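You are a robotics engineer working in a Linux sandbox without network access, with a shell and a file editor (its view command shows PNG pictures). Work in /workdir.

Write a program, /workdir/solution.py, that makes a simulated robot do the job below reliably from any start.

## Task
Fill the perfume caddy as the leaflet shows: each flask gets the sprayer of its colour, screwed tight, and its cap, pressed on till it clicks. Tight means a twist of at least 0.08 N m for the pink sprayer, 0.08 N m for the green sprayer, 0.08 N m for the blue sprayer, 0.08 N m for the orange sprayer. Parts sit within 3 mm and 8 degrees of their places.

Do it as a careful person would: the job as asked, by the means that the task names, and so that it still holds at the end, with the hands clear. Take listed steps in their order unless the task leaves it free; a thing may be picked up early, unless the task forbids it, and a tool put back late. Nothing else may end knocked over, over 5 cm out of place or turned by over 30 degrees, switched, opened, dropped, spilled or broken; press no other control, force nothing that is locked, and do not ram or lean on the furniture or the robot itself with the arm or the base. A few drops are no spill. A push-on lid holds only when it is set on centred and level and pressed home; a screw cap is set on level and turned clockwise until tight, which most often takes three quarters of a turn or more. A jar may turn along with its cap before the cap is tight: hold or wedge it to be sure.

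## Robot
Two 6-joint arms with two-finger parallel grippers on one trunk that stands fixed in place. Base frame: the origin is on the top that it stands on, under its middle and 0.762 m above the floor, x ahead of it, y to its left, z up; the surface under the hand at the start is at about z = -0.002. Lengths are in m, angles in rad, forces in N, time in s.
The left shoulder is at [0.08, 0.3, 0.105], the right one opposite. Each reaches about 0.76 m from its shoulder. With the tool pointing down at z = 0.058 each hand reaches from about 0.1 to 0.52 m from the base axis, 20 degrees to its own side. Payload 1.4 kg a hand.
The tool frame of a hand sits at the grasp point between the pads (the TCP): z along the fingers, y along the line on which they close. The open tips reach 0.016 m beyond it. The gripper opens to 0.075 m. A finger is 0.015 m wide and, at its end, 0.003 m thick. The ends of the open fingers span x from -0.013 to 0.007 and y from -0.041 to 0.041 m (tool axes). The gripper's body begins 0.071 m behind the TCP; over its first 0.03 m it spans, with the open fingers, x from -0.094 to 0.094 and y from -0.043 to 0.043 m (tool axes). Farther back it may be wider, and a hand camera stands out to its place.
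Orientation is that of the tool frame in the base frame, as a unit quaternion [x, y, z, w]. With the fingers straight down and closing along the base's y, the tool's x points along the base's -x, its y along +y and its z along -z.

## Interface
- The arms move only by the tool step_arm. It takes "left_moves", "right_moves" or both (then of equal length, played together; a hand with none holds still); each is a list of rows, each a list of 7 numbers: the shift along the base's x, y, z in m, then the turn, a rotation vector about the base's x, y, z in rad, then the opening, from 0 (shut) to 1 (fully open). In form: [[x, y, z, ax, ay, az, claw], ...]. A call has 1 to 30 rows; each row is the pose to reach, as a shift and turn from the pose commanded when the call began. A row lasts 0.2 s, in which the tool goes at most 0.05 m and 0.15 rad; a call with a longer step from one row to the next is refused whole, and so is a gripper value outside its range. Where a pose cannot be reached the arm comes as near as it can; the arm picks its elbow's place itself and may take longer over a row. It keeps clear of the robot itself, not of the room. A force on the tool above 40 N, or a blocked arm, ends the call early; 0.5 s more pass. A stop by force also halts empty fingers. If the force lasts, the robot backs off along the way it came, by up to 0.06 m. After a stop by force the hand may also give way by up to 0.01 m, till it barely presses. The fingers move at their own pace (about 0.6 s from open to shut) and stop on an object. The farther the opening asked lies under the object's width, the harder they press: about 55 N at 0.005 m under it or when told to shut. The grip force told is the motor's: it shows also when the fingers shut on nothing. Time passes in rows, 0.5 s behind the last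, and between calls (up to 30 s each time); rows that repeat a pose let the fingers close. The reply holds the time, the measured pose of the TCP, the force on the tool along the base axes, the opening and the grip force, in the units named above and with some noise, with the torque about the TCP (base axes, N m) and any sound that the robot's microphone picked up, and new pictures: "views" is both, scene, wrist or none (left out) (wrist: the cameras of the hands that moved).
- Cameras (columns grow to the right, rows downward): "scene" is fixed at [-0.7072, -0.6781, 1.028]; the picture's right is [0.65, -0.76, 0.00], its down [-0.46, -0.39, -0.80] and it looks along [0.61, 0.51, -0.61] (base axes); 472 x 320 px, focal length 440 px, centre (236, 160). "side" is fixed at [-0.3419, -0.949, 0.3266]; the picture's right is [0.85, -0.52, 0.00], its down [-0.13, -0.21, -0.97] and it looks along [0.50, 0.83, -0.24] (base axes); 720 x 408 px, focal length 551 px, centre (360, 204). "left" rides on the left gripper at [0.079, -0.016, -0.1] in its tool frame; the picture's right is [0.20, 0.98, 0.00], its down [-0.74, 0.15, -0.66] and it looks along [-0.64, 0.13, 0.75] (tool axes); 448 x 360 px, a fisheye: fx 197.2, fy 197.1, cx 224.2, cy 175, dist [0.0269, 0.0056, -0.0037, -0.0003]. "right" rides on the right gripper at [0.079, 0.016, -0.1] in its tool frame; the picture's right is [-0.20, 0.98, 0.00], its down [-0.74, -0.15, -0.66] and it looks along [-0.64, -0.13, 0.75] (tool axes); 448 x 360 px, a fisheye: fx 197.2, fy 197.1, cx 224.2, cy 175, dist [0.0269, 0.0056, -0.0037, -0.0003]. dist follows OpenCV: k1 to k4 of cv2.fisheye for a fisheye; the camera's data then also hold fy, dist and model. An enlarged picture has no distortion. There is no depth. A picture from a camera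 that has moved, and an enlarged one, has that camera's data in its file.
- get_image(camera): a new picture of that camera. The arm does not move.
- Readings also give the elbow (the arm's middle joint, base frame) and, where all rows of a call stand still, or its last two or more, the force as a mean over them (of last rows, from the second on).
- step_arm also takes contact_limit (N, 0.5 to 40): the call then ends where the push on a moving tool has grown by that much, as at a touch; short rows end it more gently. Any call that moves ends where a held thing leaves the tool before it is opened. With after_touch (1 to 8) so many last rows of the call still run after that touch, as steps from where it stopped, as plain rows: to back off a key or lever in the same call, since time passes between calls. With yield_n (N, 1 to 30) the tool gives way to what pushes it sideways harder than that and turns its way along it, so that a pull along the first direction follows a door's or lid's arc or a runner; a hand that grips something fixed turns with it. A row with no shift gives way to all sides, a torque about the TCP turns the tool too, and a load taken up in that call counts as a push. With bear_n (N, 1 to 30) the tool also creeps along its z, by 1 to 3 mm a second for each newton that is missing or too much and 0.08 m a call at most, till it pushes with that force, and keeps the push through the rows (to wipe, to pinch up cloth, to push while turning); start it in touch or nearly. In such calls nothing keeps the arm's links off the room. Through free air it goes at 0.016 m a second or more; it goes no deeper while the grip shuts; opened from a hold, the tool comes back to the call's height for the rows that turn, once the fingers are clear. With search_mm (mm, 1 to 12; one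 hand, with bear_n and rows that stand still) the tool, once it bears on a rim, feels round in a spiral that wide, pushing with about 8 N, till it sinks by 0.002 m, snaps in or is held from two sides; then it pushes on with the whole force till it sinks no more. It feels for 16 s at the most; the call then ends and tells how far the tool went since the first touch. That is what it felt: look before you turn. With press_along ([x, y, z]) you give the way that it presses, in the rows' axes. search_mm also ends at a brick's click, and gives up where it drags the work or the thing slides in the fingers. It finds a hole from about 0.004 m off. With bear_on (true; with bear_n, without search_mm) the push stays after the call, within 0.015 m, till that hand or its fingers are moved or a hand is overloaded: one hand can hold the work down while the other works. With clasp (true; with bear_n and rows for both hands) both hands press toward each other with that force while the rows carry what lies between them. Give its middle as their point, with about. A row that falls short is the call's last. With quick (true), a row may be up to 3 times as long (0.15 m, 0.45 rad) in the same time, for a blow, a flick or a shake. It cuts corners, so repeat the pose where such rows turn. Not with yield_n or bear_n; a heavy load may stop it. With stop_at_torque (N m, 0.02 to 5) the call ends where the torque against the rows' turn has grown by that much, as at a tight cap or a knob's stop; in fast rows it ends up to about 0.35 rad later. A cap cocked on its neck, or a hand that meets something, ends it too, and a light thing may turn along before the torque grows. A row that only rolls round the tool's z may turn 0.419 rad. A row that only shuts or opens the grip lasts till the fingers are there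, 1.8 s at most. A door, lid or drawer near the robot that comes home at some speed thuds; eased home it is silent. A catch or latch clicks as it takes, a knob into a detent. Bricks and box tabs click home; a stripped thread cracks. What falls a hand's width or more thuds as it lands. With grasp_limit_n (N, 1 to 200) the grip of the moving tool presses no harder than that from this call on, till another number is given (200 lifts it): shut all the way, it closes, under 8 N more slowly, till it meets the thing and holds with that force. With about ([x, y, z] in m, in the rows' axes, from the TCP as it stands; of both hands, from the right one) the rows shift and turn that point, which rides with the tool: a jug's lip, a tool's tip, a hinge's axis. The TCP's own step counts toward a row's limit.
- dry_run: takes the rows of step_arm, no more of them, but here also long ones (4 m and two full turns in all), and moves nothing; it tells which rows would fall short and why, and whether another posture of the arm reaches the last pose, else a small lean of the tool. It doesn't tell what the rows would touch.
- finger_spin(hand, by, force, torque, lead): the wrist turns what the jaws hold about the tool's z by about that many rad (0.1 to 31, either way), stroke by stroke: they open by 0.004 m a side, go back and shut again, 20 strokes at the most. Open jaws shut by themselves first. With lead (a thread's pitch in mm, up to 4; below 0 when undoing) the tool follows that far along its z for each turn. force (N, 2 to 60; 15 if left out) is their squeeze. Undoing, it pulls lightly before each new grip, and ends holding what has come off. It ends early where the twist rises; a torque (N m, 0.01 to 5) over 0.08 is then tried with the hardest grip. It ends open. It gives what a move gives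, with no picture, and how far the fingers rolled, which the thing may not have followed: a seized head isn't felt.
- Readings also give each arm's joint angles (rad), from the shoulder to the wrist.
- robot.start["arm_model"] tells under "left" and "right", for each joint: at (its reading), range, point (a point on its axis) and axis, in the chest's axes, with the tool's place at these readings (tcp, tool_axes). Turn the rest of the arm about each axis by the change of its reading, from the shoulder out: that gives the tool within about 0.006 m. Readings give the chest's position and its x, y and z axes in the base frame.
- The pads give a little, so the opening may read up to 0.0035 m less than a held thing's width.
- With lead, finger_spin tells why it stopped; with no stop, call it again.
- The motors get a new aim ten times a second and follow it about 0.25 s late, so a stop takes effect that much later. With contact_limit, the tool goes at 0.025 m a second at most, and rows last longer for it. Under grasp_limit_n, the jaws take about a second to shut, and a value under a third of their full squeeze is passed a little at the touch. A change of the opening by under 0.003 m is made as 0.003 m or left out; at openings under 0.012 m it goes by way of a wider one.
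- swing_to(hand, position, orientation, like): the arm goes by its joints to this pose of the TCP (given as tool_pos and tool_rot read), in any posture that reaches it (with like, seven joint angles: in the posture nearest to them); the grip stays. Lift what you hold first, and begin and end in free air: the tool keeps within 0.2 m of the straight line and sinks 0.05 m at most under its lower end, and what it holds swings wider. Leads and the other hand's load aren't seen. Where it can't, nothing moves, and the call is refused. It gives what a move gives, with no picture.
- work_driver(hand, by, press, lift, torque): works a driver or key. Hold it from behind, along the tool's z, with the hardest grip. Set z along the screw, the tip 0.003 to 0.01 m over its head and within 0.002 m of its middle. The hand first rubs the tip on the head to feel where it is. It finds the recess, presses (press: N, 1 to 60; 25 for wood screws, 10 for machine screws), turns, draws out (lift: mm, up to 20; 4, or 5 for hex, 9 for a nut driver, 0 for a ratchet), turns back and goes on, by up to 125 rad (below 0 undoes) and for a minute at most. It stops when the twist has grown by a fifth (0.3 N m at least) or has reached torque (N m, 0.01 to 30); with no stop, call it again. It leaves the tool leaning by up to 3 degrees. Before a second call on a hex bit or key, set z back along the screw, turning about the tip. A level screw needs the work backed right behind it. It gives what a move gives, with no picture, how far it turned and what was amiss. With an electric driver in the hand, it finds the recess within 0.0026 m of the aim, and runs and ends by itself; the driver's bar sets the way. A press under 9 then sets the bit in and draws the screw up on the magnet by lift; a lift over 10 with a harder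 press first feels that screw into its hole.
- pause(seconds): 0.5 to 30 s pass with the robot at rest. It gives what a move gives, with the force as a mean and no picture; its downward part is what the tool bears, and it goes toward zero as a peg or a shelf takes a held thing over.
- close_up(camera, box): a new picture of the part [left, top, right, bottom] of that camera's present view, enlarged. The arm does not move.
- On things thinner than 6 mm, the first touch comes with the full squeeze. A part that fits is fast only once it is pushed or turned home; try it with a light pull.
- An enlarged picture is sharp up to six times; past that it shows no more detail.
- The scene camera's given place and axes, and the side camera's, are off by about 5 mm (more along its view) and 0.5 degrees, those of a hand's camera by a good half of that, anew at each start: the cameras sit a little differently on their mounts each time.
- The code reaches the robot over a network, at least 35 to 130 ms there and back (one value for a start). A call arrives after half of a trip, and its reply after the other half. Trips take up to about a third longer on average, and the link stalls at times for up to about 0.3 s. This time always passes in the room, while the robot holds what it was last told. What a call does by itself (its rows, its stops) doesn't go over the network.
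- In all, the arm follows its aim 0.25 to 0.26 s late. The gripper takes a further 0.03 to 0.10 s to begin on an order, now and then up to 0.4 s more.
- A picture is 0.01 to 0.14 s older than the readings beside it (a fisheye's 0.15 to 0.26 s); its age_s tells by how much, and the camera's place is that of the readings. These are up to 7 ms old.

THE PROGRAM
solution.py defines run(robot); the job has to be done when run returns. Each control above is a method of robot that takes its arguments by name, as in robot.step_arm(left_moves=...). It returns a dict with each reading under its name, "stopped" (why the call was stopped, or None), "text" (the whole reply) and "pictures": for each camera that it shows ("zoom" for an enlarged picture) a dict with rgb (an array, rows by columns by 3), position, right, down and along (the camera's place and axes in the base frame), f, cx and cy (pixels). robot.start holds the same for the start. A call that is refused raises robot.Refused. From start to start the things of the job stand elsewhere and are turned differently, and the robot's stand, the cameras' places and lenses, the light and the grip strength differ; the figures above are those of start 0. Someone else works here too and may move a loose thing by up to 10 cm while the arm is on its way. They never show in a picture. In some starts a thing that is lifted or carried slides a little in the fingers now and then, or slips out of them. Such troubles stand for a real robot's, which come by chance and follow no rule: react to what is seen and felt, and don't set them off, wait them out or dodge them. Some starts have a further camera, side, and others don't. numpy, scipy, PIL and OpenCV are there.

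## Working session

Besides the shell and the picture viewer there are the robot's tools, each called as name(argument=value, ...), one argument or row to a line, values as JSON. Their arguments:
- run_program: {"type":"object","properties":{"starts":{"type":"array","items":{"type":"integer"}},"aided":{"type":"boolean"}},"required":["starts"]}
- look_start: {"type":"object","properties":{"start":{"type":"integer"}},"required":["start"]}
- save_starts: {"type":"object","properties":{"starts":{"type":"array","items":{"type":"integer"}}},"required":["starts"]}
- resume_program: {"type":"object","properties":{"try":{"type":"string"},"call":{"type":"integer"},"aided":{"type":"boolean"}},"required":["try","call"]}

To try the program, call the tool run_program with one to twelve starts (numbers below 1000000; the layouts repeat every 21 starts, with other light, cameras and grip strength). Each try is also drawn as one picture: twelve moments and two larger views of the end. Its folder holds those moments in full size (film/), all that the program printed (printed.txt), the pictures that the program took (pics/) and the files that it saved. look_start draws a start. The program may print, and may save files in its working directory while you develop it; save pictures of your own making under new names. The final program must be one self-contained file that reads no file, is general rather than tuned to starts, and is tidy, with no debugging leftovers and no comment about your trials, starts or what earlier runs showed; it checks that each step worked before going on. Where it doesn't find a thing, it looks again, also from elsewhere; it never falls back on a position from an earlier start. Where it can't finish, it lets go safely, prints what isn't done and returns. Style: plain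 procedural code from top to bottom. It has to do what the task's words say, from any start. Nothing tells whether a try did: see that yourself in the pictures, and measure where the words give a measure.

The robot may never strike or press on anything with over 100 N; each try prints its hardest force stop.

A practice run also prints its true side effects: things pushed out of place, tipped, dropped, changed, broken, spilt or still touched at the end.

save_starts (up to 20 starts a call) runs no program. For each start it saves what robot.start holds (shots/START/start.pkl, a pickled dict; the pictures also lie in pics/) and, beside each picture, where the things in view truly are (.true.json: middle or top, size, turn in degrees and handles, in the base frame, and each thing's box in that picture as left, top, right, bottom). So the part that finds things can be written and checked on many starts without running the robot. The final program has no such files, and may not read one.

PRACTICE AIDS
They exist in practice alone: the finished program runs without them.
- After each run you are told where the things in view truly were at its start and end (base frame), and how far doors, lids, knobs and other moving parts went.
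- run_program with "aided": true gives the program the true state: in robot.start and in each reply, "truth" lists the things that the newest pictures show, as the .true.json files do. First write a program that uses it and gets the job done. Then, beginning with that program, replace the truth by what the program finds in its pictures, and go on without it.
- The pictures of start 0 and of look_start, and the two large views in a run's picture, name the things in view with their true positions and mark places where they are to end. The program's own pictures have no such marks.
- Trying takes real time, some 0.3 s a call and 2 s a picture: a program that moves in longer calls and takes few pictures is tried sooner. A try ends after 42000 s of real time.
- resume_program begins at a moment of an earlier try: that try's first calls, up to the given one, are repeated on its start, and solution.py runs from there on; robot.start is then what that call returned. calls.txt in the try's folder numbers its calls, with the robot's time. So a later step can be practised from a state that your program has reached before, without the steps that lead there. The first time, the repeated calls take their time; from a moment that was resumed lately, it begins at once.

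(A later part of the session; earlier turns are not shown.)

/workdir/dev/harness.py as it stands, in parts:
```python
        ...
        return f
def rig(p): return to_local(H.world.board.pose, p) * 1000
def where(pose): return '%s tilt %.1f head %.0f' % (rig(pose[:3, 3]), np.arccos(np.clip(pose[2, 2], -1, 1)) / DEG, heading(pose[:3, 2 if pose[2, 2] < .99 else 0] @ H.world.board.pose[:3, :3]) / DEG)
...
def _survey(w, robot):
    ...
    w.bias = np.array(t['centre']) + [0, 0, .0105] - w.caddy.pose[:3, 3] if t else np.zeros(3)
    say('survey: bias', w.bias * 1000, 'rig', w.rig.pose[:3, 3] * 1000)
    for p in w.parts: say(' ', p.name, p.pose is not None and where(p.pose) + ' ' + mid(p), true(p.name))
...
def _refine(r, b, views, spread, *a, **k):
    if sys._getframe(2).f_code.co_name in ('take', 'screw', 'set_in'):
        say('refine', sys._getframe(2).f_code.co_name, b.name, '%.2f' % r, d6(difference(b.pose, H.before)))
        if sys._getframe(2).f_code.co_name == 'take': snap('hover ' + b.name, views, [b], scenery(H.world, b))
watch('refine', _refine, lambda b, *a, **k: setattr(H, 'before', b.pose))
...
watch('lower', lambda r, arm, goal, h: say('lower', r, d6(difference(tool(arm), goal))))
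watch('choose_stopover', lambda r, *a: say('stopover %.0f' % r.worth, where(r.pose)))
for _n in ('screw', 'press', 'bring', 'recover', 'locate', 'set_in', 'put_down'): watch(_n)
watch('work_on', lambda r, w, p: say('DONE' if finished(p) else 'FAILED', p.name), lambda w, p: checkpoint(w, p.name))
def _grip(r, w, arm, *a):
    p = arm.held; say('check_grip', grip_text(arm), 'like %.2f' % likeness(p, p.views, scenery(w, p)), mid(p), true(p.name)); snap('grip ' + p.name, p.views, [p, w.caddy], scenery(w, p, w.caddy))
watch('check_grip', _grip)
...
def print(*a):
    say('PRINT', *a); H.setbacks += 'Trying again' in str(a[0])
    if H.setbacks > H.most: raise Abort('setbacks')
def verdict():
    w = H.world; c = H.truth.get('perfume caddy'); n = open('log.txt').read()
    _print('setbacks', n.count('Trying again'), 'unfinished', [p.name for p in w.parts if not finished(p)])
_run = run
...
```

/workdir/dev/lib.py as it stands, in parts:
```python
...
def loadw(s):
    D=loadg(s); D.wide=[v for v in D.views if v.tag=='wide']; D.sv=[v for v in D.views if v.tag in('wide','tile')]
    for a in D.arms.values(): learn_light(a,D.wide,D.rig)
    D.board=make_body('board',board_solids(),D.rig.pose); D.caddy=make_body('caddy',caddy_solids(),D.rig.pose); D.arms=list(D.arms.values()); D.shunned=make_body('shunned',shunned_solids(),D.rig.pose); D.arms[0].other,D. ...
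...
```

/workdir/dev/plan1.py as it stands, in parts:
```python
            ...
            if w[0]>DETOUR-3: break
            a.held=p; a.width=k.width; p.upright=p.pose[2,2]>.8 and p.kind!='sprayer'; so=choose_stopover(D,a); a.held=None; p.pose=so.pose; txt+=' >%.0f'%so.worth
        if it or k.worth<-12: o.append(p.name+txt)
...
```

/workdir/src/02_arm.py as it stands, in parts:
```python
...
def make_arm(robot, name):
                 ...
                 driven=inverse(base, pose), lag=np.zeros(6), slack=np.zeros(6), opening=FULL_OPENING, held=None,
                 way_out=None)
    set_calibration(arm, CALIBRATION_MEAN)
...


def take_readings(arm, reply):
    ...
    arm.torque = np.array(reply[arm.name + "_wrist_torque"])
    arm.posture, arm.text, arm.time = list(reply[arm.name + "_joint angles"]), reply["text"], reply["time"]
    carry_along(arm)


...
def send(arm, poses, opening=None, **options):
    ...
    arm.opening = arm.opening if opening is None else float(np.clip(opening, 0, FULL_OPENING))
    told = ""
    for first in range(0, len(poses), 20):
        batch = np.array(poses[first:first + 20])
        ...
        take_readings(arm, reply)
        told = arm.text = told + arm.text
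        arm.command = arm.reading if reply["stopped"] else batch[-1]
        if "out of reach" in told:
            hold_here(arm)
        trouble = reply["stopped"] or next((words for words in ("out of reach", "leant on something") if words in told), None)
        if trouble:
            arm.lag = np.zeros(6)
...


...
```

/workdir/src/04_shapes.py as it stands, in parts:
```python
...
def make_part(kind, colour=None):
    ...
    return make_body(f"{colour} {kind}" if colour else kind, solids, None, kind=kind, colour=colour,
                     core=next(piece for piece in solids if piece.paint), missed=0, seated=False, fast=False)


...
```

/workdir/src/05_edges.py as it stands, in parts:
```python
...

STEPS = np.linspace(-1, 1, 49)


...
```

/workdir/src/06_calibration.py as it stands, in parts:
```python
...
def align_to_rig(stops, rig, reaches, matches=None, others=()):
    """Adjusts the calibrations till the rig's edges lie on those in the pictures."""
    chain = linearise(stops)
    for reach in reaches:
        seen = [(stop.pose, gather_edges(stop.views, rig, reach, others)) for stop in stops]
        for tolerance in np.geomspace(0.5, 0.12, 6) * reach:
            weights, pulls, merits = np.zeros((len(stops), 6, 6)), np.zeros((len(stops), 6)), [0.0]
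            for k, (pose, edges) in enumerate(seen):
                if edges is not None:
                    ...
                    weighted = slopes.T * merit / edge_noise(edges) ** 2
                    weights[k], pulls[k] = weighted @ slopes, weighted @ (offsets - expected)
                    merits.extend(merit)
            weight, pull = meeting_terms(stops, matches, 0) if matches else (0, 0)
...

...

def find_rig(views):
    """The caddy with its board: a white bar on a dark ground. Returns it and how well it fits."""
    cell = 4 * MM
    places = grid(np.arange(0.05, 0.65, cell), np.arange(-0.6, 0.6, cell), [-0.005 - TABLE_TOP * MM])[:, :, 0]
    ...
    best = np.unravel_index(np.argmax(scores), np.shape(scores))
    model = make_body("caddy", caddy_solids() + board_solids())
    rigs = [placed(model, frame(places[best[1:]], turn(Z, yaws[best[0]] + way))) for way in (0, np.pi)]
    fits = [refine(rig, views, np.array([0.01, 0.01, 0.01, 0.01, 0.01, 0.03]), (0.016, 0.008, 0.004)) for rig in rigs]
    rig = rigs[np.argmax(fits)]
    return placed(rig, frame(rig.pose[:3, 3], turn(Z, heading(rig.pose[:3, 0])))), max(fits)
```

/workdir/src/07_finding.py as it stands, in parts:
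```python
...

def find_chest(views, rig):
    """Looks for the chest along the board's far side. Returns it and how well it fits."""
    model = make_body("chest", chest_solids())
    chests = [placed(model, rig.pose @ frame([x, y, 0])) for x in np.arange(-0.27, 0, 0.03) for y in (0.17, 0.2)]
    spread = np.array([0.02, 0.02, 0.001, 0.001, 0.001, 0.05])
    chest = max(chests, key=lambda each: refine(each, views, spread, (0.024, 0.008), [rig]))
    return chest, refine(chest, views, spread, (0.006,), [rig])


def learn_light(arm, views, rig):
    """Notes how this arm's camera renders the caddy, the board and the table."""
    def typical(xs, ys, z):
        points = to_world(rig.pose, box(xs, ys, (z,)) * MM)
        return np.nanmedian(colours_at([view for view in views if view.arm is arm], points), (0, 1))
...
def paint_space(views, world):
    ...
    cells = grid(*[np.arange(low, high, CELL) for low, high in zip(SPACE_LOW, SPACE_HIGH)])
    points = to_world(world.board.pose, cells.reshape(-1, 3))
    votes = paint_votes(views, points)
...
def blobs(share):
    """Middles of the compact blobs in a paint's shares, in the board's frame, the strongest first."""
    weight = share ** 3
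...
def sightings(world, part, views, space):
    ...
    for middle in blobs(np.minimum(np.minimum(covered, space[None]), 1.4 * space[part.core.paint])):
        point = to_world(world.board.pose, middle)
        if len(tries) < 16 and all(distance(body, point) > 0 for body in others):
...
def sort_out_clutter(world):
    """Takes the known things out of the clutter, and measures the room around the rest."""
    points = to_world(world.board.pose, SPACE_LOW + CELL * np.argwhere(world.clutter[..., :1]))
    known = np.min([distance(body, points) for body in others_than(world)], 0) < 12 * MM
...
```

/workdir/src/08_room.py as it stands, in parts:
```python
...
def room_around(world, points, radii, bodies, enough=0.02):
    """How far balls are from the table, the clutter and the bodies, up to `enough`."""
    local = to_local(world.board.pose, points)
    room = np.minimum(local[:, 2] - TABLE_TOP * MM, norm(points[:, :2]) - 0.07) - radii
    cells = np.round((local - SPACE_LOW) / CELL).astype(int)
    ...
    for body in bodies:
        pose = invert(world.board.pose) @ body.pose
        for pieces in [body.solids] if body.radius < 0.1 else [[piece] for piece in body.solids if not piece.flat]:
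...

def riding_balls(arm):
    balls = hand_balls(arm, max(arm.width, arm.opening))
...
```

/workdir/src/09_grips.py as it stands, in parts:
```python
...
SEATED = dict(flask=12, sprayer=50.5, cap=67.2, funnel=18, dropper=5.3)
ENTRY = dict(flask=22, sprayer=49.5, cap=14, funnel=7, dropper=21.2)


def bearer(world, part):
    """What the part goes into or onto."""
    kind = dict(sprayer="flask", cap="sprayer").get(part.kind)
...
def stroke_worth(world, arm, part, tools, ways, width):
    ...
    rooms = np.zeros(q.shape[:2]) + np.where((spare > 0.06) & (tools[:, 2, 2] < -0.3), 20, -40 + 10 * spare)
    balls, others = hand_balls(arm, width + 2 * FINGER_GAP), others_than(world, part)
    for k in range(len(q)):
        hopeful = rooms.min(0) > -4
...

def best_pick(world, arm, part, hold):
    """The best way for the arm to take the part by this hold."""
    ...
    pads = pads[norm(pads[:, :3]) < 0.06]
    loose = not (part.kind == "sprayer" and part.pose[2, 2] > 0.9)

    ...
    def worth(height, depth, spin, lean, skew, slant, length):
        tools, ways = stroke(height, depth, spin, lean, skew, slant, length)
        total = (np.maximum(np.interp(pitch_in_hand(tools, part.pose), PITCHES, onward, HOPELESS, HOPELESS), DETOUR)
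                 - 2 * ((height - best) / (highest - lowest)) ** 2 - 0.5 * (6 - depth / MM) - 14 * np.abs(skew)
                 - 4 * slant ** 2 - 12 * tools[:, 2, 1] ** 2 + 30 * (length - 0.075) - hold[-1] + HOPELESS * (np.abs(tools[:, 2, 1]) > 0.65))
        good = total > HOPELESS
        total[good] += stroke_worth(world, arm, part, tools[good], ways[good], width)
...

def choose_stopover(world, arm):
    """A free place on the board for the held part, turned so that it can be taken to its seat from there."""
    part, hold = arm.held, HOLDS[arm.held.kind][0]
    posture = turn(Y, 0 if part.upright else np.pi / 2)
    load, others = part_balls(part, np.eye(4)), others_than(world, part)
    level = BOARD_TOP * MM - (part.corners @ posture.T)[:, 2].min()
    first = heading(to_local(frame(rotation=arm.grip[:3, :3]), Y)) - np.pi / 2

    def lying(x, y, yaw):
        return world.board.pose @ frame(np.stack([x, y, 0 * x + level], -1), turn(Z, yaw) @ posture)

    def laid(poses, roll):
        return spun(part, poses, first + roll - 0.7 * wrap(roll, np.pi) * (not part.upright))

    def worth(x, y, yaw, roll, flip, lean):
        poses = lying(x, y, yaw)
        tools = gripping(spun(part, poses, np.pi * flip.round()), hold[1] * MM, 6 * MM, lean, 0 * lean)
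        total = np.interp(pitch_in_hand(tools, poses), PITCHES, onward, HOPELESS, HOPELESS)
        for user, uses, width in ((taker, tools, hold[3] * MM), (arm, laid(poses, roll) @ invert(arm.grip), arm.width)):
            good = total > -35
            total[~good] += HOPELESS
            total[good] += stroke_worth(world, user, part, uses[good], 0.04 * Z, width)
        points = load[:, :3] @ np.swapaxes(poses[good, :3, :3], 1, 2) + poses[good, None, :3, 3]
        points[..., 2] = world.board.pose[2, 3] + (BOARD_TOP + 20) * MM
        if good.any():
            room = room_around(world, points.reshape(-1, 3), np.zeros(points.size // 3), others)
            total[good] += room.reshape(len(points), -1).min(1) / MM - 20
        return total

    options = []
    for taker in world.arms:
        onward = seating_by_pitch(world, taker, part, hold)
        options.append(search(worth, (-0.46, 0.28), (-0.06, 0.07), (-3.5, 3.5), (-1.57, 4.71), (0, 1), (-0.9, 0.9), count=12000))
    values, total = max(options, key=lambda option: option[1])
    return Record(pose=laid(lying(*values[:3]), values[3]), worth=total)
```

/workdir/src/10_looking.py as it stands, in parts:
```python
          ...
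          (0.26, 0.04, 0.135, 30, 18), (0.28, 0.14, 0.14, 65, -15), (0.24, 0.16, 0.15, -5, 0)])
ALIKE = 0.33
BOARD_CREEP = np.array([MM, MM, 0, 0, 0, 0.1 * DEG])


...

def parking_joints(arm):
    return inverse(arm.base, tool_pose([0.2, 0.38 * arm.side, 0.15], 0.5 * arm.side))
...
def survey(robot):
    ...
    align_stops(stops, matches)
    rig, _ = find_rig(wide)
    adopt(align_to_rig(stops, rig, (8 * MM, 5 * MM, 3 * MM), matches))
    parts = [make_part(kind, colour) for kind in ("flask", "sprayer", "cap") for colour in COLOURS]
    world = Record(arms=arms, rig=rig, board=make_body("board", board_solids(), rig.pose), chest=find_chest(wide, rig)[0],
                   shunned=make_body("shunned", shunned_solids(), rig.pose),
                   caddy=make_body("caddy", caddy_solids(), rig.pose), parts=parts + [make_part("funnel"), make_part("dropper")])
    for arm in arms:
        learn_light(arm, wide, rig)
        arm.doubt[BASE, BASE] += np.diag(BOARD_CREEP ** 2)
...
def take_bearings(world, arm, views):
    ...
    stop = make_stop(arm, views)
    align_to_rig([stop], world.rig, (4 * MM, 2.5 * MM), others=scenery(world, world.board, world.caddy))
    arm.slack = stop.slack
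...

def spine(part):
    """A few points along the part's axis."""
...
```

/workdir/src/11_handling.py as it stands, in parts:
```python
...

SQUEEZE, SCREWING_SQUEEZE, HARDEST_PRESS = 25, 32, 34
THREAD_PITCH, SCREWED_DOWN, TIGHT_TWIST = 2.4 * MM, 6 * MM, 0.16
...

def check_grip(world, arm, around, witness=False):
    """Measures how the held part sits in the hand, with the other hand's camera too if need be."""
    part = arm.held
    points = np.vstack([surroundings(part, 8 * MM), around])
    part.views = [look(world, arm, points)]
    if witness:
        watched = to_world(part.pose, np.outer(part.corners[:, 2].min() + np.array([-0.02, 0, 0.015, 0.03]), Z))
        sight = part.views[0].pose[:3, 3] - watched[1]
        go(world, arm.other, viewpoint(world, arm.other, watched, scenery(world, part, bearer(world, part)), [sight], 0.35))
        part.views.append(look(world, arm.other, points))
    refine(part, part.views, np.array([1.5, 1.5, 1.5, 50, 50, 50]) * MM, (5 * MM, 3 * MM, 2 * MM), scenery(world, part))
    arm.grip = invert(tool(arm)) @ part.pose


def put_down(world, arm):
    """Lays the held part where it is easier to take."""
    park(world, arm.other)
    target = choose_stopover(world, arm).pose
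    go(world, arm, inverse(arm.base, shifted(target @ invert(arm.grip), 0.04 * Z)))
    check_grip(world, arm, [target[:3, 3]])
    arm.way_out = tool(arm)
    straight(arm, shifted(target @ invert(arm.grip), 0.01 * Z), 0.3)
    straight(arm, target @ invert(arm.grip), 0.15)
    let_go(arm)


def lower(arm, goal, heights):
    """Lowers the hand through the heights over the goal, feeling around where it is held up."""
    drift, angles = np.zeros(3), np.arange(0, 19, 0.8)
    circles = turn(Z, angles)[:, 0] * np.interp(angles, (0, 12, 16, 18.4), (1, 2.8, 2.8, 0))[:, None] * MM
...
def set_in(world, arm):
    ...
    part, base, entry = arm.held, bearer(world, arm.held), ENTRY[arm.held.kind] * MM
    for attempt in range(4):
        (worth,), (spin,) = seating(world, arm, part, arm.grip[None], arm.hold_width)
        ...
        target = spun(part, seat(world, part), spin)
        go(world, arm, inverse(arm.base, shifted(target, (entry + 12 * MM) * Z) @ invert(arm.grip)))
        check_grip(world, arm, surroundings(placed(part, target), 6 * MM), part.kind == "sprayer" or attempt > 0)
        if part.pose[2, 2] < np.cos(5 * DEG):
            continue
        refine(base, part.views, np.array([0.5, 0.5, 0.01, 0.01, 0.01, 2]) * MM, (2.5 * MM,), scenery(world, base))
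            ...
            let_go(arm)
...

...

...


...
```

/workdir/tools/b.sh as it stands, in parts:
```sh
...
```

```bash
cd /workdir && cat > /tmp/p2.py <<'EOF'
exec(open('/workdir/tools/ed.py').read())
# ---- rig as two bodies, fixed frame for the table
sub('06','''        seen = [(stop.pose, gather_edges(stop.views, rig, reach, others)) for stop in stops]
''','''        seen = [(k, stop.pose, gather_edges(stop.views, body, reach, [*rig, *others]))
                for k, stop in enumerate(stops) for body in rig]
''')
sub('06',"for k, (pose, edges) in enumerate(seen):","for k, pose, edges in seen:")
sub('06','''                    weights[k], pulls[k] = weighted @ slopes, weighted @ (offsets - expected)
''','''                    weights[k] += weighted @ slopes
                    pulls[k] += weighted @ (offsets - expected)
''')
sub('06',"till the rig's edges lie on those in the pictures","till the edges of the rig's bodies lie on those in the pictures")
sub('06','''def find_rig(views):
    """The caddy with its board: a white bar on a dark ground. Returns it and how well it fits."""
''','''def find_bar(views):
    """The two poses, end for end, at which the caddy best fits a white bar on a dark ground."""
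''')
sub('06','''    model = make_body("caddy", caddy_solids() + board_solids())
    rigs = [placed(model, frame(places[best[1:]], turn(Z, yaws[best[0]] + way))) for way in (0, np.pi)]
    fits = [refine(rig, views, np.array([0.01, 0.01, 0.01, 0.01, 0.01, 0.03]), (0.016, 0.008, 0.004)) for rig in rigs]
    rig = rigs[np.argmax(fits)]
    return placed(rig, frame(rig.pose[:3, 3], turn(Z, heading(rig.pose[:3, 0])))), max(fits)
''','''    return frame(places[best[1:]], turn(Z, yaws[best[0]] + np.array([0, np.pi])))


def find_rig(views):
    """The pose of the caddy and the board that it stands on."""
    model, spread = make_body("rig", caddy_solids() + board_solids()), np.array([0.01, 0.01, 0.01, 0.01, 0.01, 0.03])
    rig = max([placed(model, pose) for pose in find_bar(views)], key=lambda each: refine(each, views, spread, FAR_REACHES))
    return frame(rig.pose[:3, 3], turn(Z, heading(rig.pose[:3, 0])))
''')
sub('05',"STEPS = np.linspace(-1, 1, 49)\n","STEPS, FAR_REACHES = np.linspace(-1, 1, 49), (16 * MM, 8 * MM, 4 * MM)\n")
func('07','find_chest','''def find_chest(views, rig):
    """Looks for the chest along the board's far side."""
    model = make_body("chest", chest_solids())
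    chests = [placed(model, rig[0].pose @ frame([x, y, 0])) for x in np.arange(-0.27, 0, 0.03) for y in (0.17, 0.2)]
    spread = np.array([0.02, 0.02, 0.001, 0.001, 0.001, 0.05])
    chest = max(chests, key=lambda each: refine(each, views, spread, (0.024, 0.008), rig))
    refine(chest, views, spread, (0.006,), rig)
    return chest
''')
sub('07',"def learn_light(arm, views, rig):","def learn_light(arm, views, origin):")
sub('07',"to_world(rig.pose, box(xs","to_world(origin, box(xs")
sub('07',"points = to_world(world.board.pose, cells.reshape(-1, 3))","points = to_world(world.origin, cells.reshape(-1, 3))")
sub('07',"point = to_world(world.board.pose, middle)","point = to_world(world.origin, middle)")
sub('07',"points = to_world(world.board.pose, SPACE_LOW","points = to_world(world.origin, SPACE_LOW")
sub('07',"in the board's frame, the strongest first","in the cells' frame, the strongest first")
sub('08',"    local = to_local(world.board.pose, points)\n","    local = to_local(world.origin, points)\n")
sub('08',"pose = invert(world.board.pose) @ body.pose","pose = invert(world.origin) @ body.pose")
sub('10','''    rig, _ = find_rig(wide)
''','''    origin = find_rig(wide)
    board, caddy = rig = [make_body("board", board_solids(), origin), make_body("caddy", caddy_solids(), origin)]
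''')
sub('10','''    world = Record(arms=arms, rig=rig, board=make_body("board", board_solids(), rig.pose), chest=find_chest(wide, rig)[0],
                   shunned=make_body("shunned", shunned_solids(), rig.pose),
                   caddy=make_body("caddy", caddy_solids(), rig.pose), parts=parts + [make_part("funnel"), make_part("dropper")])
''','''    world = Record(arms=arms, origin=origin, rig=rig, board=board, caddy=caddy, chest=find_chest(wide, rig),
                   shunned=make_body("shunned", shunned_solids(), origin),
                   parts=parts + [make_part("funnel"), make_part("dropper")])
''')
sub('10',"learn_light(arm, wide, rig)","learn_light(arm, wide, origin)")
sub('10',"others=scenery(world, world.board, world.caddy))","others=scenery(world, *world.rig))")
# ---- parking
func('10','parking_joints','')
sub('08','''def riding_balls(arm):''','''PARKING_ROOM = make_body("parking room", [solid(box((-190, 320), (-80, 80), (-110, 450)), spacing=0)])


def parking_room(arm):
    """The room that the arm takes up while it waits, turned away from the work."""
    return placed(PARKING_ROOM, arm.base @ frame(rotation=turn(Z, 65 * DEG * arm.side)))


def parking_joints(arm):
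    return inverse(arm.base, parking_room(arm).pose @ tool_pose([0.17, 0, 0.045]))


def riding_balls(arm):''')
sub('09',"hand_balls(arm, width + 2 * FINGER_GAP), others_than(world, part)\n","hand_balls(arm, width + 2 * FINGER_GAP), others_than(world, part) + [parking_room(arm.other)]\n")
# ---- failed picks, tipping
sub('04',"missed=0, seated=False, fast=False)","missed=0, seated=False, fast=False,\n                     tries=0, failed_picks=[])")
sub('09','''def bearer(world, part):''','''def tipping(part, pitch):
    """For each way to rest: how far the held part has to be tipped for the hand to clear the board, and the cost."""
    tilts, allowed = np.transpose(RESTS[part.kind]) * DEG
    lean = wrap(np.add.outer(pitch, tilts))
    tips = np.clip(lean, -42 * DEG, 24 * DEG) - lean
    return tips, 10 * (tips / allowed) ** 2


def bearer(world, part):''')
sub('09','''ENTRY = dict(flask=22, sprayer=49.5, cap=14, funnel=7, dropper=21.2)
''','''ENTRY = dict(flask=22, sprayer=49.5, cap=14, funnel=7, dropper=21.2)
# Ways to rest on the board: the tilt of the part's axis, and how far off it the part may be let go (degrees).
RESTS = dict(flask=[(0, 8), (90, 20), (-90, 20)], sprayer=[(90, 25), (-90, 25)], cap=[(0, 20), (90, 25), (-90, 25)],
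             funnel=[(0, 45)], dropper=[(90, 30), (-90, 30)])
''')
sub('09','''        total = (np.maximum(np.interp(pitch_in_hand(tools, part.pose), PITCHES, onward, HOPELESS, HOPELESS), DETOUR)
                 - 2 * ((height - best) / (highest - lowest)) ** 2 - 0.5 * (6 - depth / MM) - 14 * np.abs(skew)
                 - 4 * slant ** 2 - 12 * tools[:, 2, 1] ** 2 + 30 * (length - 0.075) - hold[-1] + HOPELESS * (np.abs(tools[:, 2, 1]) > 0.65))
''','''        pitch, slope = pitch_in_hand(tools, part.pose), np.abs(tools[:, 2, 1])
        total = np.maximum(np.interp(pitch, PITCHES, onward, HOPELESS, HOPELESS), DETOUR - tipping(part, pitch)[1].min(1))
        total -= (2 * ((height - best) / (highest - lowest)) ** 2 + 0.5 * (6 - depth / MM) + 14 * np.abs(skew) + 4 * slant ** 2
                  + 12 * slope ** 2 + 30 * (0.075 - length) + hold[-1] - HOPELESS * (slope > 0.65))
        for failed in part.failed_picks:
            total -= 10 * (failed.arm is arm) * ramp(norm(difference(tools, failed.tool) * np.repeat([10, 1], 3)), 0.6, 0.2)
''')
sub('09',"loose = not (part.kind == \"sprayer\" and part.pose[2, 2] > 0.9)","loose = not in_a_hole(part)")
sub('09','''def best_pick(world, arm, part, hold):''','''def in_a_hole(part):
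    return part.kind == "sprayer" and part.pose[2, 2] > 0.9


def best_pick(world, arm, part, hold):''')
func('09','choose_stopover','''def choose_stopover(world, arm):
    """A free place on the board for the held part, turned so that it can be taken to its seat from there."""
    part, hold = arm.held, HOLDS[arm.held.kind][0]
    tips, costs = tipping(part, pitch_in_hand(np.eye(4), arm.grip))
    rest = np.argmin(costs + 3 * (np.arange(len(costs)) > 0))
    tilt, first = RESTS[part.kind][rest][0] * DEG, heading(arm.grip[1, :3]) - np.pi / 2
    load, others = part_balls(part, np.eye(4)), others_than(world, part)

    def resting(x, y, yaw, tip=0):
        posture = turn(Y, tilt + tip)
        level = BOARD_TOP * MM - (part.corners @ posture.T)[:, 2].min()
        return world.board.pose @ frame(np.stack([x, y, 0 * x + level], -1), turn(Z, yaw) @ posture)

    def released(x, y, yaw, roll):
        return spun(part, resting(x, y, yaw, tips[rest]), roll - first)

    def worth(x, y, yaw, roll, spin, lean):
        poses = resting(x, y, yaw)
        tools = gripping(spun(part, poses, spin - wrap(spin, np.pi) * (tilt != 0)), hold[1] * MM, 6 * MM, lean, 0 * lean)
        total = np.interp(pitch_in_hand(tools, poses), PITCHES, onward, HOPELESS, HOPELESS)
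        for user, uses, width in ((taker, tools, hold[3] * MM), (arm, released(x, y, yaw, roll) @ invert(arm.grip), arm.width)):
            good = total > -35
            total[~good] += HOPELESS
            total[good] += stroke_worth(world, user, part, uses[good], 0.04 * Z, width)
        points = load[:, :3] @ np.swapaxes(poses[good, :3, :3], 1, 2) + poses[good, None, :3, 3]
        points[..., 2] = world.board.pose[2, 3] + (BOARD_TOP + 20) * MM
        if good.any():
            room = room_around(world, points.reshape(-1, 3), np.zeros(points.size // 3), others)
            total[good] += room.reshape(len(points), -1).min(1) / MM - 20
        return total

    options = []
    for taker in world.arms:
        onward = seating_by_pitch(world, taker, part, hold)
        options.append(search(worth, (-0.46, 0.28), (-0.06, 0.07), (-3.5, 3.5), (-0.45, 0.45), (-1.57, 4.71), (-0.9, 0.9),
                              count=9000))
    values, total = max(options, key=lambda option: option[1])
    return Record(released=released(*values[:4]), resting=resting(*values[:3]), worth=total)
''')
EOF
python3 /tmp/p2.py
sed -i 's/p.upright=p.pose\[2,2\]>.8 and p.kind!=.sprayer.; //; s/p.pose=so.pose/p.pose=so.resting/' dev/plan1.py
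sed -i 's/learn_light(a,D.wide,D.rig)/learn_light(a,D.wide,D.rig.pose)/; s/^    D.chest=make_body(.chest.,chest_solids()/    D.origin=D.rig.pose; D.rig=[D.board,D.caddy]\n&/' dev/lib.py
cat tools/par.sh
```

```text
#!/bin/bash
export OMP_NUM_THREADS=1 OPENBLAS_NUM_THREADS=1
ST=[0,1,2,3,4,5,6,7,8,9] python3 "$@" > /tmp/o1 2>&1 &
ST=[10,11,12,13,14,15,16,18,19] python3 "$@" > /tmp/o2 2>&1; wait; cat /tmp/o1 /tmp/o2
```

```bash
cd /workdir && cat > /tmp/p3.py <<'EOF'
exec(open('/workdir/tools/ed.py').read())
sub('02','''                 way_out=None)''','''                 way_out=None, clicked=False)''')
sub('02','''    arm.posture, arm.text, arm.time = list(reply[arm.name + "_joint angles"]), reply["text"], reply["time"]
''','''    arm.posture, arm.time = list(reply[arm.name + "_joint angles"]), reply["time"]
    arm.clicked |= "snap" in reply["text"] or "click" in reply["text"]
''')
sub('02','''    told = ""
''','')
sub('02','''        told = arm.text = told + arm.text
''','')
sub('02','''        if "out of reach" in told:
            hold_here(arm)
        trouble = reply["stopped"] or next((words for words in ("out of reach", "leant on something") if words in told), None)
''','''        warnings = [words for words in ("out of reach", "leant on something") if words in reply["text"]]
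        if "out of reach" in warnings:
            hold_here(arm)
        trouble = reply["stopped"] or ", ".join(warnings)
''')
sub('10',"ALIKE = 0.33\n","ALIKE, STILL_THERE = 0.33, 0.22\n")
sub('10','''def spine(part):''','''def check_rig(world):
    """Looks whether the board or the caddy has been moved, and moves along what they bear."""
    arm, views = nearest_arm(world, world.caddy.pose[:3, 3]), []
    park(world, arm.other)
    set_calibration(arm, arm.belief)
    points = to_world(world.caddy.pose, world.caddy.solids[0].corners)
    for _ in range(3):
        go(world, arm, viewpoint(world, arm, points, [], [view.pose[:3, 3] - points.mean(0) for view in views[::3]], 0.8, 0.25))
        views += overview(arm)
    for body, poses in ((world.board, []), (world.caddy, find_bar(views[::3]))):
        fits = [placed(body, shifted(pose, (body.pose - pose)[2, 3] * Z)) for pose in (body.pose, *poses)]
        fit = max(fits, key=lambda each: refine(each, views, SLIDING, (*FAR_REACHES, 3 * MM), others_than(world, body)))
        if norm(to_world(fit.pose, body.corners) - to_world(body.pose, body.corners)).mean() > 2.5 * MM:
            for part in world.parts:
                if part.pose is not None and part.seated == (body is world.caddy):
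                    part.pose = fit.pose @ invert(body.pose) @ part.pose
            body.pose = fit.pose


def confirm(world, body, views, spread):
    """Trims the pose of a body that was seen before, if it is still there."""
    if 0 < refine(body, views, np.multiply(spread, MM), (3 * MM, 2 * MM), scenery(world, body)) < STILL_THERE:
        body.seated = False
        raise Setback(f"the {body.name} is no longer where it was")


def spine(part):''')
sub('10',"BOARD_CREEP = np.array([MM, MM, 0, 0, 0, 0.1 * DEG])\n","BOARD_CREEP, SLIDING = np.array([MM, MM, 0, 0, 0, 0.1 * DEG]), np.array([0.01, 0.01, 1e-5, 1e-5, 1e-5, 0.03])\n")

func('11','take','''def work_loose(world, arm):
    """Pulls lightly on a sprayer that stands in a hole, and twists it to and fro for as long as it sticks."""
    part, start, grip, angles = arm.held, arm.held.pose, arm.grip, np.linspace(-0.8, 0.8, 17)
    askew = (start[:3, 3] - to_world(world.board.pose, np.multiply(STANDS, MM))) * (1, 1, 0)
    askew = unit(askew[norm(askew).argmin()])

    def twisted(stroke, angles):
        return inverse(arm.base, shifted(start, askew * min(stroke / 2, 6) * MM) @ frame(rotation=turn(Z, angles)) @ invert(grip))

    q = twisted(0, angles)
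    free = (clearance(world, arm, q, hand_balls(arm, 0.032), others_than(world, part)) > 2 * MM) & (joint_room(arm, q) > 0.05)
    stretches = ndimage.label(free | (angles == 0))[0]
    angles = np.sort(sorted(angles[stretches == stretches[8]], key=abs)[:9])
    for stroke in range(40):
        q = twisted(stroke, angles[::(-1) ** stroke] if stroke > 1 else np.linspace(0, stroke * angles[0], 5))
        if follow(arm, [pressing(arm, each, 4 * Z + 3 * askew * (stroke > 0), start[:3, 3]) for each in q], 0.5):
            break
        if part.pose[2, 3] > start[2, 3] + 7 * MM:
            world.in_doubt |= stroke > 2
            return
        set_opening(arm, arm.hold_width + 2 * FINGER_GAP)
        follow(arm, q[-1], 0.4)
        home_in(arm, forward(arm.base, q[-1]))
        send(arm, [arm.command] * 2, 0, grasp_limit_n=HARDEST_SQUEEZE)
    let_go(arm)
    raise Setback(f"the {part.name} is stuck")


def take(world, part):
    """Grips the part and lifts it. Returns the arm that holds it."""
    pick = choose_pick(world, part)
    if pick.worth < -60:
        raise Setback(f"no way to take the {part.name}")
    arm, grip = pick.arm, invert(pick.tool) @ part.pose
    part.failed_picks.append(pick)
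    park(world, arm.other)
    set_opening(arm, pick.width + 2 * FINGER_GAP)
    go(world, arm, inverse(arm.base, shifted(pick.tool, pick.way)))
    confirm(world, part, [look(world, arm, surroundings(part, 5 * MM))], (1, 1, 0.3, 3, 3, 8))
    goal = part.pose @ invert(grip)
    arm.way_out, arm.hold_width = shifted(goal, pick.way), pick.width
    if straight(arm, shifted(goal, pick.way * 0.3), 0.3) or straight(arm, shifted(goal, 1.5 * MM * Z), 0.2):
        raise Setback(f"the hand met something on its way to the {part.name}")
    if norm(difference(tool(arm), goal)[:3]) > 6.5 * MM:
        raise Setback(f"the hand didn't get to the {part.name}")
    home_in(arm, shifted(goal, 0.7 * MM * Z))
    send(arm, [arm.command] * 3, 0, grasp_limit_n=SQUEEZE)
    if not holds_on(arm):
        raise Setback(f"the fingers didn't close on the {part.name} as planned")
    arm.held, arm.grip, part.seated = part, centred(invert(tool(arm)) @ part.pose), False
    if in_a_hole(part):
        work_loose(world, arm)
    if withdraw(arm) or not holds_on(arm):
        raise Setback(f"the {part.name} didn't come up with the hand")
    part.failed_picks = []
    return arm
''')
sub('11',"SQUEEZE, SCREWING_SQUEEZE, HARDEST_PRESS = 25, 32, 34","SQUEEZE, SCREWING_SQUEEZE, HARDEST_SQUEEZE, HARDEST_PRESS = 25, 32, 60, 34")
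func('11','check_grip','''def check_grip(world, arm, around, witness=False):
    """Measures how the held part sits in the hand. The other hand's camera helps if told to, or if the part has slid."""
    part, expected = arm.held, arm.grip
    points = np.vstack([surroundings(part, 8 * MM), around])
    spread, reaches = np.repeat([1.5 * MM, 0.05], 3), (5 * MM, 3 * MM, 2 * MM)

    def sits_as_expected():
        part.pose = tool(arm) @ expected
        refine(part, part.views, spread, reaches, scenery(world, part))
        moved = norm(spine(part) - spine(placed(part, tool(arm) @ expected))).max()
        return moved < 2.5 * MM and likeness(part, part.views, scenery(world, part)) > ALIKE + 0.05

    part.views = [look(world, arm, points)]
    if witness or not sits_as_expected():
        watched = to_world(part.pose, np.outer(part.corners[:, 2].min() + np.array([-0.02, 0, 0.015, 0.03]), Z))
        sight = part.views[0].pose[:3, 3] - watched[1]
        if norm(watched[1] - arm.other.base[:3, 3]) < 0.7:
            go(world, arm.other, viewpoint(world, arm.other, watched, scenery(world, part, bearer(world, part)), [sight], 0.35))
            part.views.append(look(world, arm.other, np.vstack([surroundings(part, 14 * MM), around])))
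        if not sits_as_expected():
            slides = frame(grid([-6, 0, 6], [0], [-6, 0, 6, 12]).reshape(-1, 1, 3) * MM, turn(Y, np.arange(-30, 31, 10) * DEG))
            poses = (tool(arm) @ frame(10 * MM * Z) @ slides @ frame(-10 * MM * Z) @ expected).reshape(-1, 4, 4)
            part.pose = fit_part(part, [part.pose, *poses], part.views, scenery(world, part)).pose
    arm.grip = invert(tool(arm)) @ part.pose
''')
func('11','put_down','''def put_down(world, arm):
    """Lays the held part where it is easier to take."""
    part = arm.held
    park(world, arm.other)
    stopover = choose_stopover(world, arm)
    goal = stopover.released @ invert(arm.grip)
    go(world, arm, inverse(arm.base, shifted(goal, 0.04 * Z)))
    check_grip(world, arm, [stopover.resting[:3, 3]])
    arm.way_out = tool(arm)
    goal = rested(world, part, goal @ arm.grip) @ invert(arm.grip)
    straight(arm, shifted(goal, 0.01 * Z), 0.3)
    straight(arm, goal, 0.15)
    let_go(arm)
    part.pose = stopover.resting
''')
sub('11',"""        refine(base, part.views, np.array([0.5, 0.5, 0.01, 0.01, 0.01, 2]) * MM, (2.5 * MM,), scenery(world, base))
""","""        confirm(world, base, part.views, (0.5, 0.5, 0.01, 0.01, 0.01, 2) if base is not world.caddy else [0.01] * 6)
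""")
sub('11',"""        straight(arm, shifted(goal, (entry + 5 * MM) * Z), 0.15)
        home_in(arm, shifted(goal, (entry + 4 * MM) * Z))
""","""        straight(arm, shifted(goal, (entry + 7 * MM) * Z), 0.15)
        home_in(arm, shifted(goal, (entry + 6 * MM) * Z))
        arm.clicked = False
""")
sub('11',"""            arm.way_out = shifted(goal, 0.03 * Z)
""","""            arm.way_out, part.fast = shifted(goal, 0.03 * Z), arm.clicked and part.kind == "cap"
""")
sub('11',"(entry + 12 * MM)","(entry + 14 * MM)",2)
sub('11',"""        arm = take(world, part)
        if not""","""        arm = take(world, part)
        check_rig(world)
        if not""")
sub('10','''    """Looks whether the board or the caddy has been moved, and moves along what they bear."""
''','''    """When in doubt, looks whether the board or the caddy has been moved, and moves along what they bear."""
    if not world.in_doubt:
        return
    world.in_doubt = False
''')
sub('10','''shunned_solids(), origin),
''','''shunned_solids(), origin), in_doubt=False,
''')
sub('11',"""    sprayer.views = [look(world, arm, surroundings(sprayer, 5 * MM))]
    refine(sprayer, sprayer.views, np.array([1, 1, 0.3, 5, 5, 1]) * MM, (3 * MM, 2 * MM), scenery(world, sprayer))
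    top, turned, tight = np.r_[sprayer.pose[:2, 3], top[2]], 0.0, False
    while not tight and turned < 24:
        straight(arm, tool_pose(top, facings[0]), 0.3)
        arm.way_out = shifted(tool(arm), 0.035 * Z)
        send(arm, [arm.command] * 2, 0, grasp_limit_n=SCREWING_SQUEEZE)
        follow(arm, inverse(arm.base, tool_pose(top - 3 * MM * Z, facings[:-6])), 1.2, stop_at_torque=TIGHT_TWIST)
        for facing in np.maximum(heading(-tool(arm)[:3, 0]) - np.arange(1, 5) * 8 * DEG, facings[-1] - 0.04):
            if not tight:
                follow(arm, inverse(arm.base, tool_pose(top - 2 * MM * Z, facing)))
                tight = twist(arm) > TIGHT_TWIST and arm.torque[2] > TIGHT_TWIST
        facing = heading(-tool(arm)[:3, 0])
        turned += facings[0] - facing
        top[2] = max(top[2] - THREAD_PITCH * (facings[0] - facing) / (2 * np.pi), lowest)
        set_opening(arm, arm.hold_width + 2 * FINGER_GAP)
        arm.way_out = shifted(tool(arm), 0.035 * Z)
        if not tight:
            follow(arm, inverse(arm.base, tool_pose(top, facings[facings > facing][::-1])), 1.2)
    withdraw(arm)
    locate(world, sprayer)
    if not tight or""","""    confirm(world, sprayer, [look(world, arm, surroundings(sprayer, 5 * MM))], (1, 1, 0.3, 5, 5, 1))
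    top, tight_strokes = np.r_[sprayer.pose[:2, 3], top[2]], 0
    for _ in range(int(24 / np.ptp(facings)) + 2):
        straight(arm, tool_pose(top, facings[0]), 0.3)
        arm.way_out = shifted(tool(arm), 0.035 * Z)
        send(arm, [arm.command] * 2, 0, grasp_limit_n=SCREWING_SQUEEZE)
        if not holds_on(arm):
            raise Setback(f"the fingers didn't close on the {sprayer.name}'s collar")
        tight_strokes = tight_strokes + 1 if turn_collar(arm, top, facings) else 0
        facing = heading(-tool(arm)[:3, 0])
        top[2] = max(top[2] - THREAD_PITCH * (facings[0] - facing) / (2 * np.pi), lowest)
        set_opening(arm, arm.hold_width + 2 * FINGER_GAP)
        arm.way_out = shifted(tool(arm), 0.035 * Z)
        if tight_strokes == 2:
            break
        follow(arm, inverse(arm.base, tool_pose(top, facings[facings > facing - 0.05][::-1])), 1.2)
        arm.way_out = shifted(tool(arm), 0.035 * Z)
    withdraw(arm)
    locate(world, sprayer)
    if tight_strokes < 2 or""")
sub('11','''def screw(world, sprayer):''','''def turn_collar(arm, top, facings):
    """One clockwise stroke through the facings, bearing down a little. Tells whether it ended tight."""
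    follow(arm, inverse(arm.base, tool_pose(top - 3 * MM * Z, facings[:-6])), 1.2, stop_at_torque=TIGHT_TWIST)
    for facing in np.maximum(heading(-tool(arm)[:3, 0]) - np.arange(1, 5) * 8 * DEG, facings[-1] - 0.04):
        follow(arm, inverse(arm.base, tool_pose(top - 2 * MM * Z, facing)))
        if min(twist(arm), arm.torque[2]) > TIGHT_TWIST:
            return True
    return False


def screw(world, sprayer):''')
func('11','press','''def press(world, cap):
    """Presses on the cap with shut fingertips, harder and harder, till it clicks."""
    arm, top = nearest_arm(world, cap.pose[:3, 3]), to_world(cap.pose, 14 * MM * Z)
    tools = tool_pose(top, np.arange(-180, 180, 10) * DEG) @ frame(np.array([-2, 0, -16]) * MM)
    worth = stroke_worth(world, arm, cap, tools, 0.02 * Z, 0) - 3 * span(inverse(arm.base, tools) - joints(arm))
    goal = tools[worth.argmax()]
    park(world, arm.other)
    set_opening(arm, 3 * MM)
    go(world, arm, inverse(arm.base, shifted(goal, 0.02 * Z)))
    confirm(world, cap, [look(world, arm, surroundings(cap, 0.02))], (0.5, 0.5, 0.2, 1, 1, 1))
    arm.way_out, arm.clicked = tool(arm), False
    straight(arm, shifted(goal, 5 * MM * Z), 0.2)
    home_in(arm, shifted(goal, 4 * MM * Z))
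    for force in np.linspace(6, HARDEST_PRESS, 8):
        if follow(arm, pressing(arm, inverse(arm.base, goal), -force * Z, top), 0.2) or arm.clicked:
            break
    follow(arm, inverse(arm.base, goal), 0.5)
    withdraw(arm)
    cap.fast = arm.clicked
    if not cap.fast:
        raise Setback(f"the {cap.name} didn't click")
''')
s=open('/workdir/src/11_handling.py').read()
s=s[:s.index('def recover(world):')].rstrip('\n')+'\n'
open('/workdir/src/11_handling.py','w').write(s)
open('/workdir/src/12_job.py','w').write('''

# ---------------------------------------------------------------- the job

MOST_TRIES, MOST_SECONDS = 7, 6000


def finished(part):
    return part.seated and (part.fast or part.kind not in ("sprayer", "cap"))


def next_part(world):
    """The first part in the leaflet's order that isn't done and can be worked on."""
    for part in world.parts:
        base = bearer(world, part)
        if not finished(part) and part.tries < MOST_TRIES and (base is world.caddy or finished(base)):
            return part
    return None


def recover(world):
    """Gets both hands empty and out of tight places."""
    for arm in world.arms:
        if arm.opening < MM and not (arm.held and holds_on(arm)):
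            let_go(arm)
        withdraw(arm)
    for arm in world.arms:
        if arm.held:
            put_down(world, arm)


def work_on(world, part):
    part.tries += 1
    recover(world)
    check_rig(world)
    bring(world, part)
    if part.kind == "sprayer" and not part.fast:
        screw(world, part)
    if part.kind == "cap" and not part.fast:
        press(world, part)


def look_over(world):
    """Looks whether the topmost parts are still in their places, and under those that aren't."""
    for part in world.parts[::-1]:
        if part.seated and not any(other.seated and bearer(world, other) is part for other in world.parts):
            part.seated = inspect(world, part) and in_place(world, part)


def attempt(world, step, *arguments):
    """Runs a step and tells whether it went without a setback."""
    try:
        step(world, *arguments)
    except (Setback, ValueError, world.arms[0].robot.Refused) as setback:
        print(f"Setback: {setback}.")
        world.in_doubt = True
        return False
    return True


def run(robot):
    world = survey(robot)
    for _ in range(3):
        while next_part(world) and max(arm.time for arm in world.arms) < MOST_SECONDS:
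            attempt(world, work_on, next_part(world))
        if attempt(world, recover) and attempt(world, look_over) and not next_part(world):
            break
    for arm in world.arms:
        attempt(world, park, arm)
    left = [part.name for part in world.parts if not finished(part)]
    print("Not done: " + ", ".join(left) if left else "The caddy is filled.")
''')
sub('11',"part.seated = part, centred(invert(tool(arm)) @ part.pose), False","part.seated, part.fast = part, centred(invert(tool(arm)) @ part.pose), False, False")
sub('11',"for attempt in range(4):","for tried in range(4):")
sub('11','or attempt > 0)','or tried > 0)')
# harness
H='dev/harness.py'
sub(H,"w.rig.pose[:3, 3] * 1000","w.origin[:3, 3] * 1000")
sub(H,"def rig(p): return to_local(H.world.board.pose, p)","def rig(p): return to_local(H.world.origin, p)")
sub(H,"""    if sys._getframe(2).f_code.co_name in ('take', 'screw', 'set_in'):
        say('refine', sys._getframe(2).f_code.co_name, b.name, '%.2f' % r, d6(difference(b.pose, H.before)))
        if sys._getframe(2).f_code.co_name == 'take':""","""    if sys._getframe(2).f_code.co_name == 'confirm':
        say('refine', sys._getframe(3).f_code.co_name, b.name, '%.2f' % r, d6(difference(b.pose, H.before)))
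        if sys._getframe(3).f_code.co_name == 'take' or r < .3:""")
sub(H,"where(r.pose)))\nfor _n in ('screw',","where(r.released)))\nwatch('work_loose', lambda r, w, arm: say('loose', grip_text(arm)))\nwatch('check_rig', lambda r, w: H.doubt and say('NOTE check_rig', d6(difference(w.board.pose, w.origin)), d6(difference(w.caddy.pose, w.origin)), true('perfume caddy')), lambda w: setattr(H, 'doubt', w.in_doubt))\nfor _n in ('look_over', 'screw',")
sub(H,"'Trying again' in str(a[0])","'Setback' in str(a[0])\n    if isinstance(sys.exc_info()[1], ValueError): say('CRASH', traceback.format_exc()[-900:])")
sub(H,"n.count('Trying again')","n.count('PRINT Setback')")
sub(H,"'like %.2f' % likeness(p, p.views, scenery(w, p)),","'like %.2f' % likeness(p, p.views, scenery(w, p)), 'views', len(p.views),")
EOF
python3 /tmp/p3.py; tools/b.sh; time tools/par.sh dev/plan1.py
```

```text
0 52s green s l-15 w22 c7 sk0 p90/-122 >-5 r-6 w22 c6 sk0 p42/-2 | blue s l-25 w3 c3 sk0 p-107/-124 >-6 r-6 w22 c6 sk-1 p42/-2 | orange s r-20 w13 c5 sk-0 p-93/-113 >-5 r-6 w22 c5 sk0 p45/-2
1 30s blue s r-21 w22 c2 sk-3 p-106/-131 >-5 r-5 w22 c5 sk1 p42/-2 | orange s r-33 w22 c-24 sk-4 p53/-3
2 34s green s l-16 w22 c7 sk-0 p-121/-137 >-6 r-6 w22 c6 sk-0 p46/-2
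3 51s pink s l-19 w3 c7 sk0 p87/-108 >-5 l-6 w22 c5 sk-0 p43/-2 | orange s r-28 w3 c5 sk-7 p-109/-133 >-6 l-6 w22 c7 sk0 p-65/-4
4 48s pink s l-23 w22 c4 sk3 p-140/-153 >-7 l-7 w22 c6 sk-1 p-64/-4 | green s l-15 w22 c7 sk0 p97/-123 >-5 r-6 w22 c6 sk1 p39/-1 | blue s r-20 w3 c8 sk0 p-100/-129 >-5 r-7 w22 c7 sk-0 p-59/-3 | orange s r-23 w3 c6 sk0 p102/-121 >-5 r-6 w22 c5 sk0 p46/-3
5 51s pink s l-17 w22 c6 sk-0 p-125/-144 >-7 r-6 w22 c5 sk-1 p39/-1 | green s l-17 w22 c6 sk-0 p53/-39 >-7 r-6 w22 c6 sk-0 p44/-2 | blue s r-25 w22 c-10 sk-1 p60/-4 | orange s r-15 w22 c1 sk-2 p59/-4 | orange cap r-15 w25 c8 sk0 p-104/-131 >-4 r-5 w25 c7 sk-0 p58/-3
6 30s orange s l-19 w22 c3 sk-0 p-120/-128 >-7 r-6 w22 c5 sk0 p43/-3
7 44s pink s l-15 w22 c8 sk-1 p-89/-99 >-5 r-6 w22 c5 sk0 p44/-2 | blue s r-15 w22 c7 sk-0 p-103/-136 >-6 r-6 w22 c5 sk0 p49/-3 | orange s l-27 w3 c3 sk-2 p-114/-123 >-6 r-6 w22 c5 sk-1 p40/-1
8 43s green s l-15 w22 c5 sk-0 p88/-109 >-5 r-6 w22 c6 sk-0 p39/-1 | orange s l-29 w3 c2 sk-2 p-131/-134 >-7 r-6 w22 c6 sk-1 p48/-2
9 44s orange flask r-15 w28 c7 sk0 p-114/-135 >-7 r-5 w28 c7 sk0 p38/-1 | pink s l-15 w22 c8 sk0 p90/-116 >-5 r-5 w22 c5 sk-0 p44/-2
10 50s pink s l-20 w3 c4 sk-0 p91/-125 >-5 r-6 w22 c6 sk0 p42/-2 | green s l-15 w22 c7 sk1 p-89/-100 >-5 r-6 w22 c6 sk-0 p45/-2 | blue s r-33 w3 c-0 sk-1 p95/-122 >-5 r-6 w22 c6 sk1 p45/-2
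11 44s pink s l-15 w22 c8 sk0 p-90/-100 >-5 r-5 w22 c6 sk-0 p46/-2 | green s l-18 w22 c5 sk-0 p-128/-137 >-7 r-5 w22 c5 sk-0 p45/-2 | blue s r-19 w22 c4 sk0 p-120/-138 >-7 l-6 w22 c5 sk0 p-62/-3 | orange s r-26 w3 c5 sk-1 p78/-98 >-5 r-6 w22 c5 sk-0 p44/-2
12 48s pink s l-27 w3 c6 sk0 p-148/-152 >-7 r-6 w22 c5 sk0 p46/-2 | green s l-19 w22 c3 sk-1 p-97/-112 >-5 r-6 w22 c6 sk0 p42/-2 | blue cap r-15 w25 c8 sk-0 p-99/-119 >-4 r-5 w25 c7 sk0 p52/-2
13 52s green s l-15 w22 c8 sk-0 p89/-110 >-5 r-6 w22 c5 sk3 p39/-1 | blue s l-20 w22 c4 sk0 p64/-47 >-6 r-6 w22 c5 sk0 p44/-2 | orange s r-30 w13 c5 sk-0 p-76/-99 >-5 r-5 w22 c5 sk-0 p42/-2
14 56s green s l-15 w22 c8 sk0 p-94/-107 >-5 r-6 w22 c6 sk0 p44/-2 | orange s r-28 w3 c4 sk9 p-124/-134 >-7 r-7 w22 c5 sk-1 p-63/-4 | pink cap l-19 w25 c5 sk-0 p-122/-141 >-5 r-5 w25 c7 sk-0 p44/-2 | blue cap r-14 w25 c8 sk-0 p-99/-118 >-4 r-5 w25 c7 sk-1 p54/-3
15 47s orange flask r-15 w28 c7 sk0 p-118/-135 >-5 r-5 w28 c7 sk0 p-54/-3 | orange s l-22 w3 c7 sk1 p68/-89 >-5 r-6 w22 c6 sk-1 p44/-2
16 38s pink s l-16 w22 c8 sk0 p91/-123 >-5 l-6 w22 c6 sk0 p39/-1 | blue s r-22 w22 c1 sk-2 p-99/-133 >-5 r-6 w22 c6 sk2 p48/-2 | orange s r-14 w13 c4 sk4 p51/-2
18 34s pink s l-20 w22 c-1 sk-1 p-96/-114 >-5 r-5 w22 c5 sk-1 p44/-2 | green s l-15 w22 c7 sk0 p-92/-101 >-5 r-6 w22 c5 sk-0 p46/-2 | blue s r-36 w3 c-2 sk-0 p-124/-139 >-7 l-6 w22 c7 sk0 p-62/-3 | orange s r-21 w22 c-2 sk0 p50/-3
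19 44s orange flask r-14 w28 c7 sk0 p-108/-126 >-5 r-5 w28 c8 sk0 p39/-2 | pink s l-13 w22 c3 sk0 p59/-6 | green s l-15 w22 c7 sk1 p-89/-99 >-5 r-6 w22 c5 sk-0 p42/-2 | blue s r-29 w22 c-17 sk-1 p60/-5 | orange s r-21 w22 c-2 sk1 p56/-5
real	7m14.780s
user	13m52.072s
sys	0m9.645s
```

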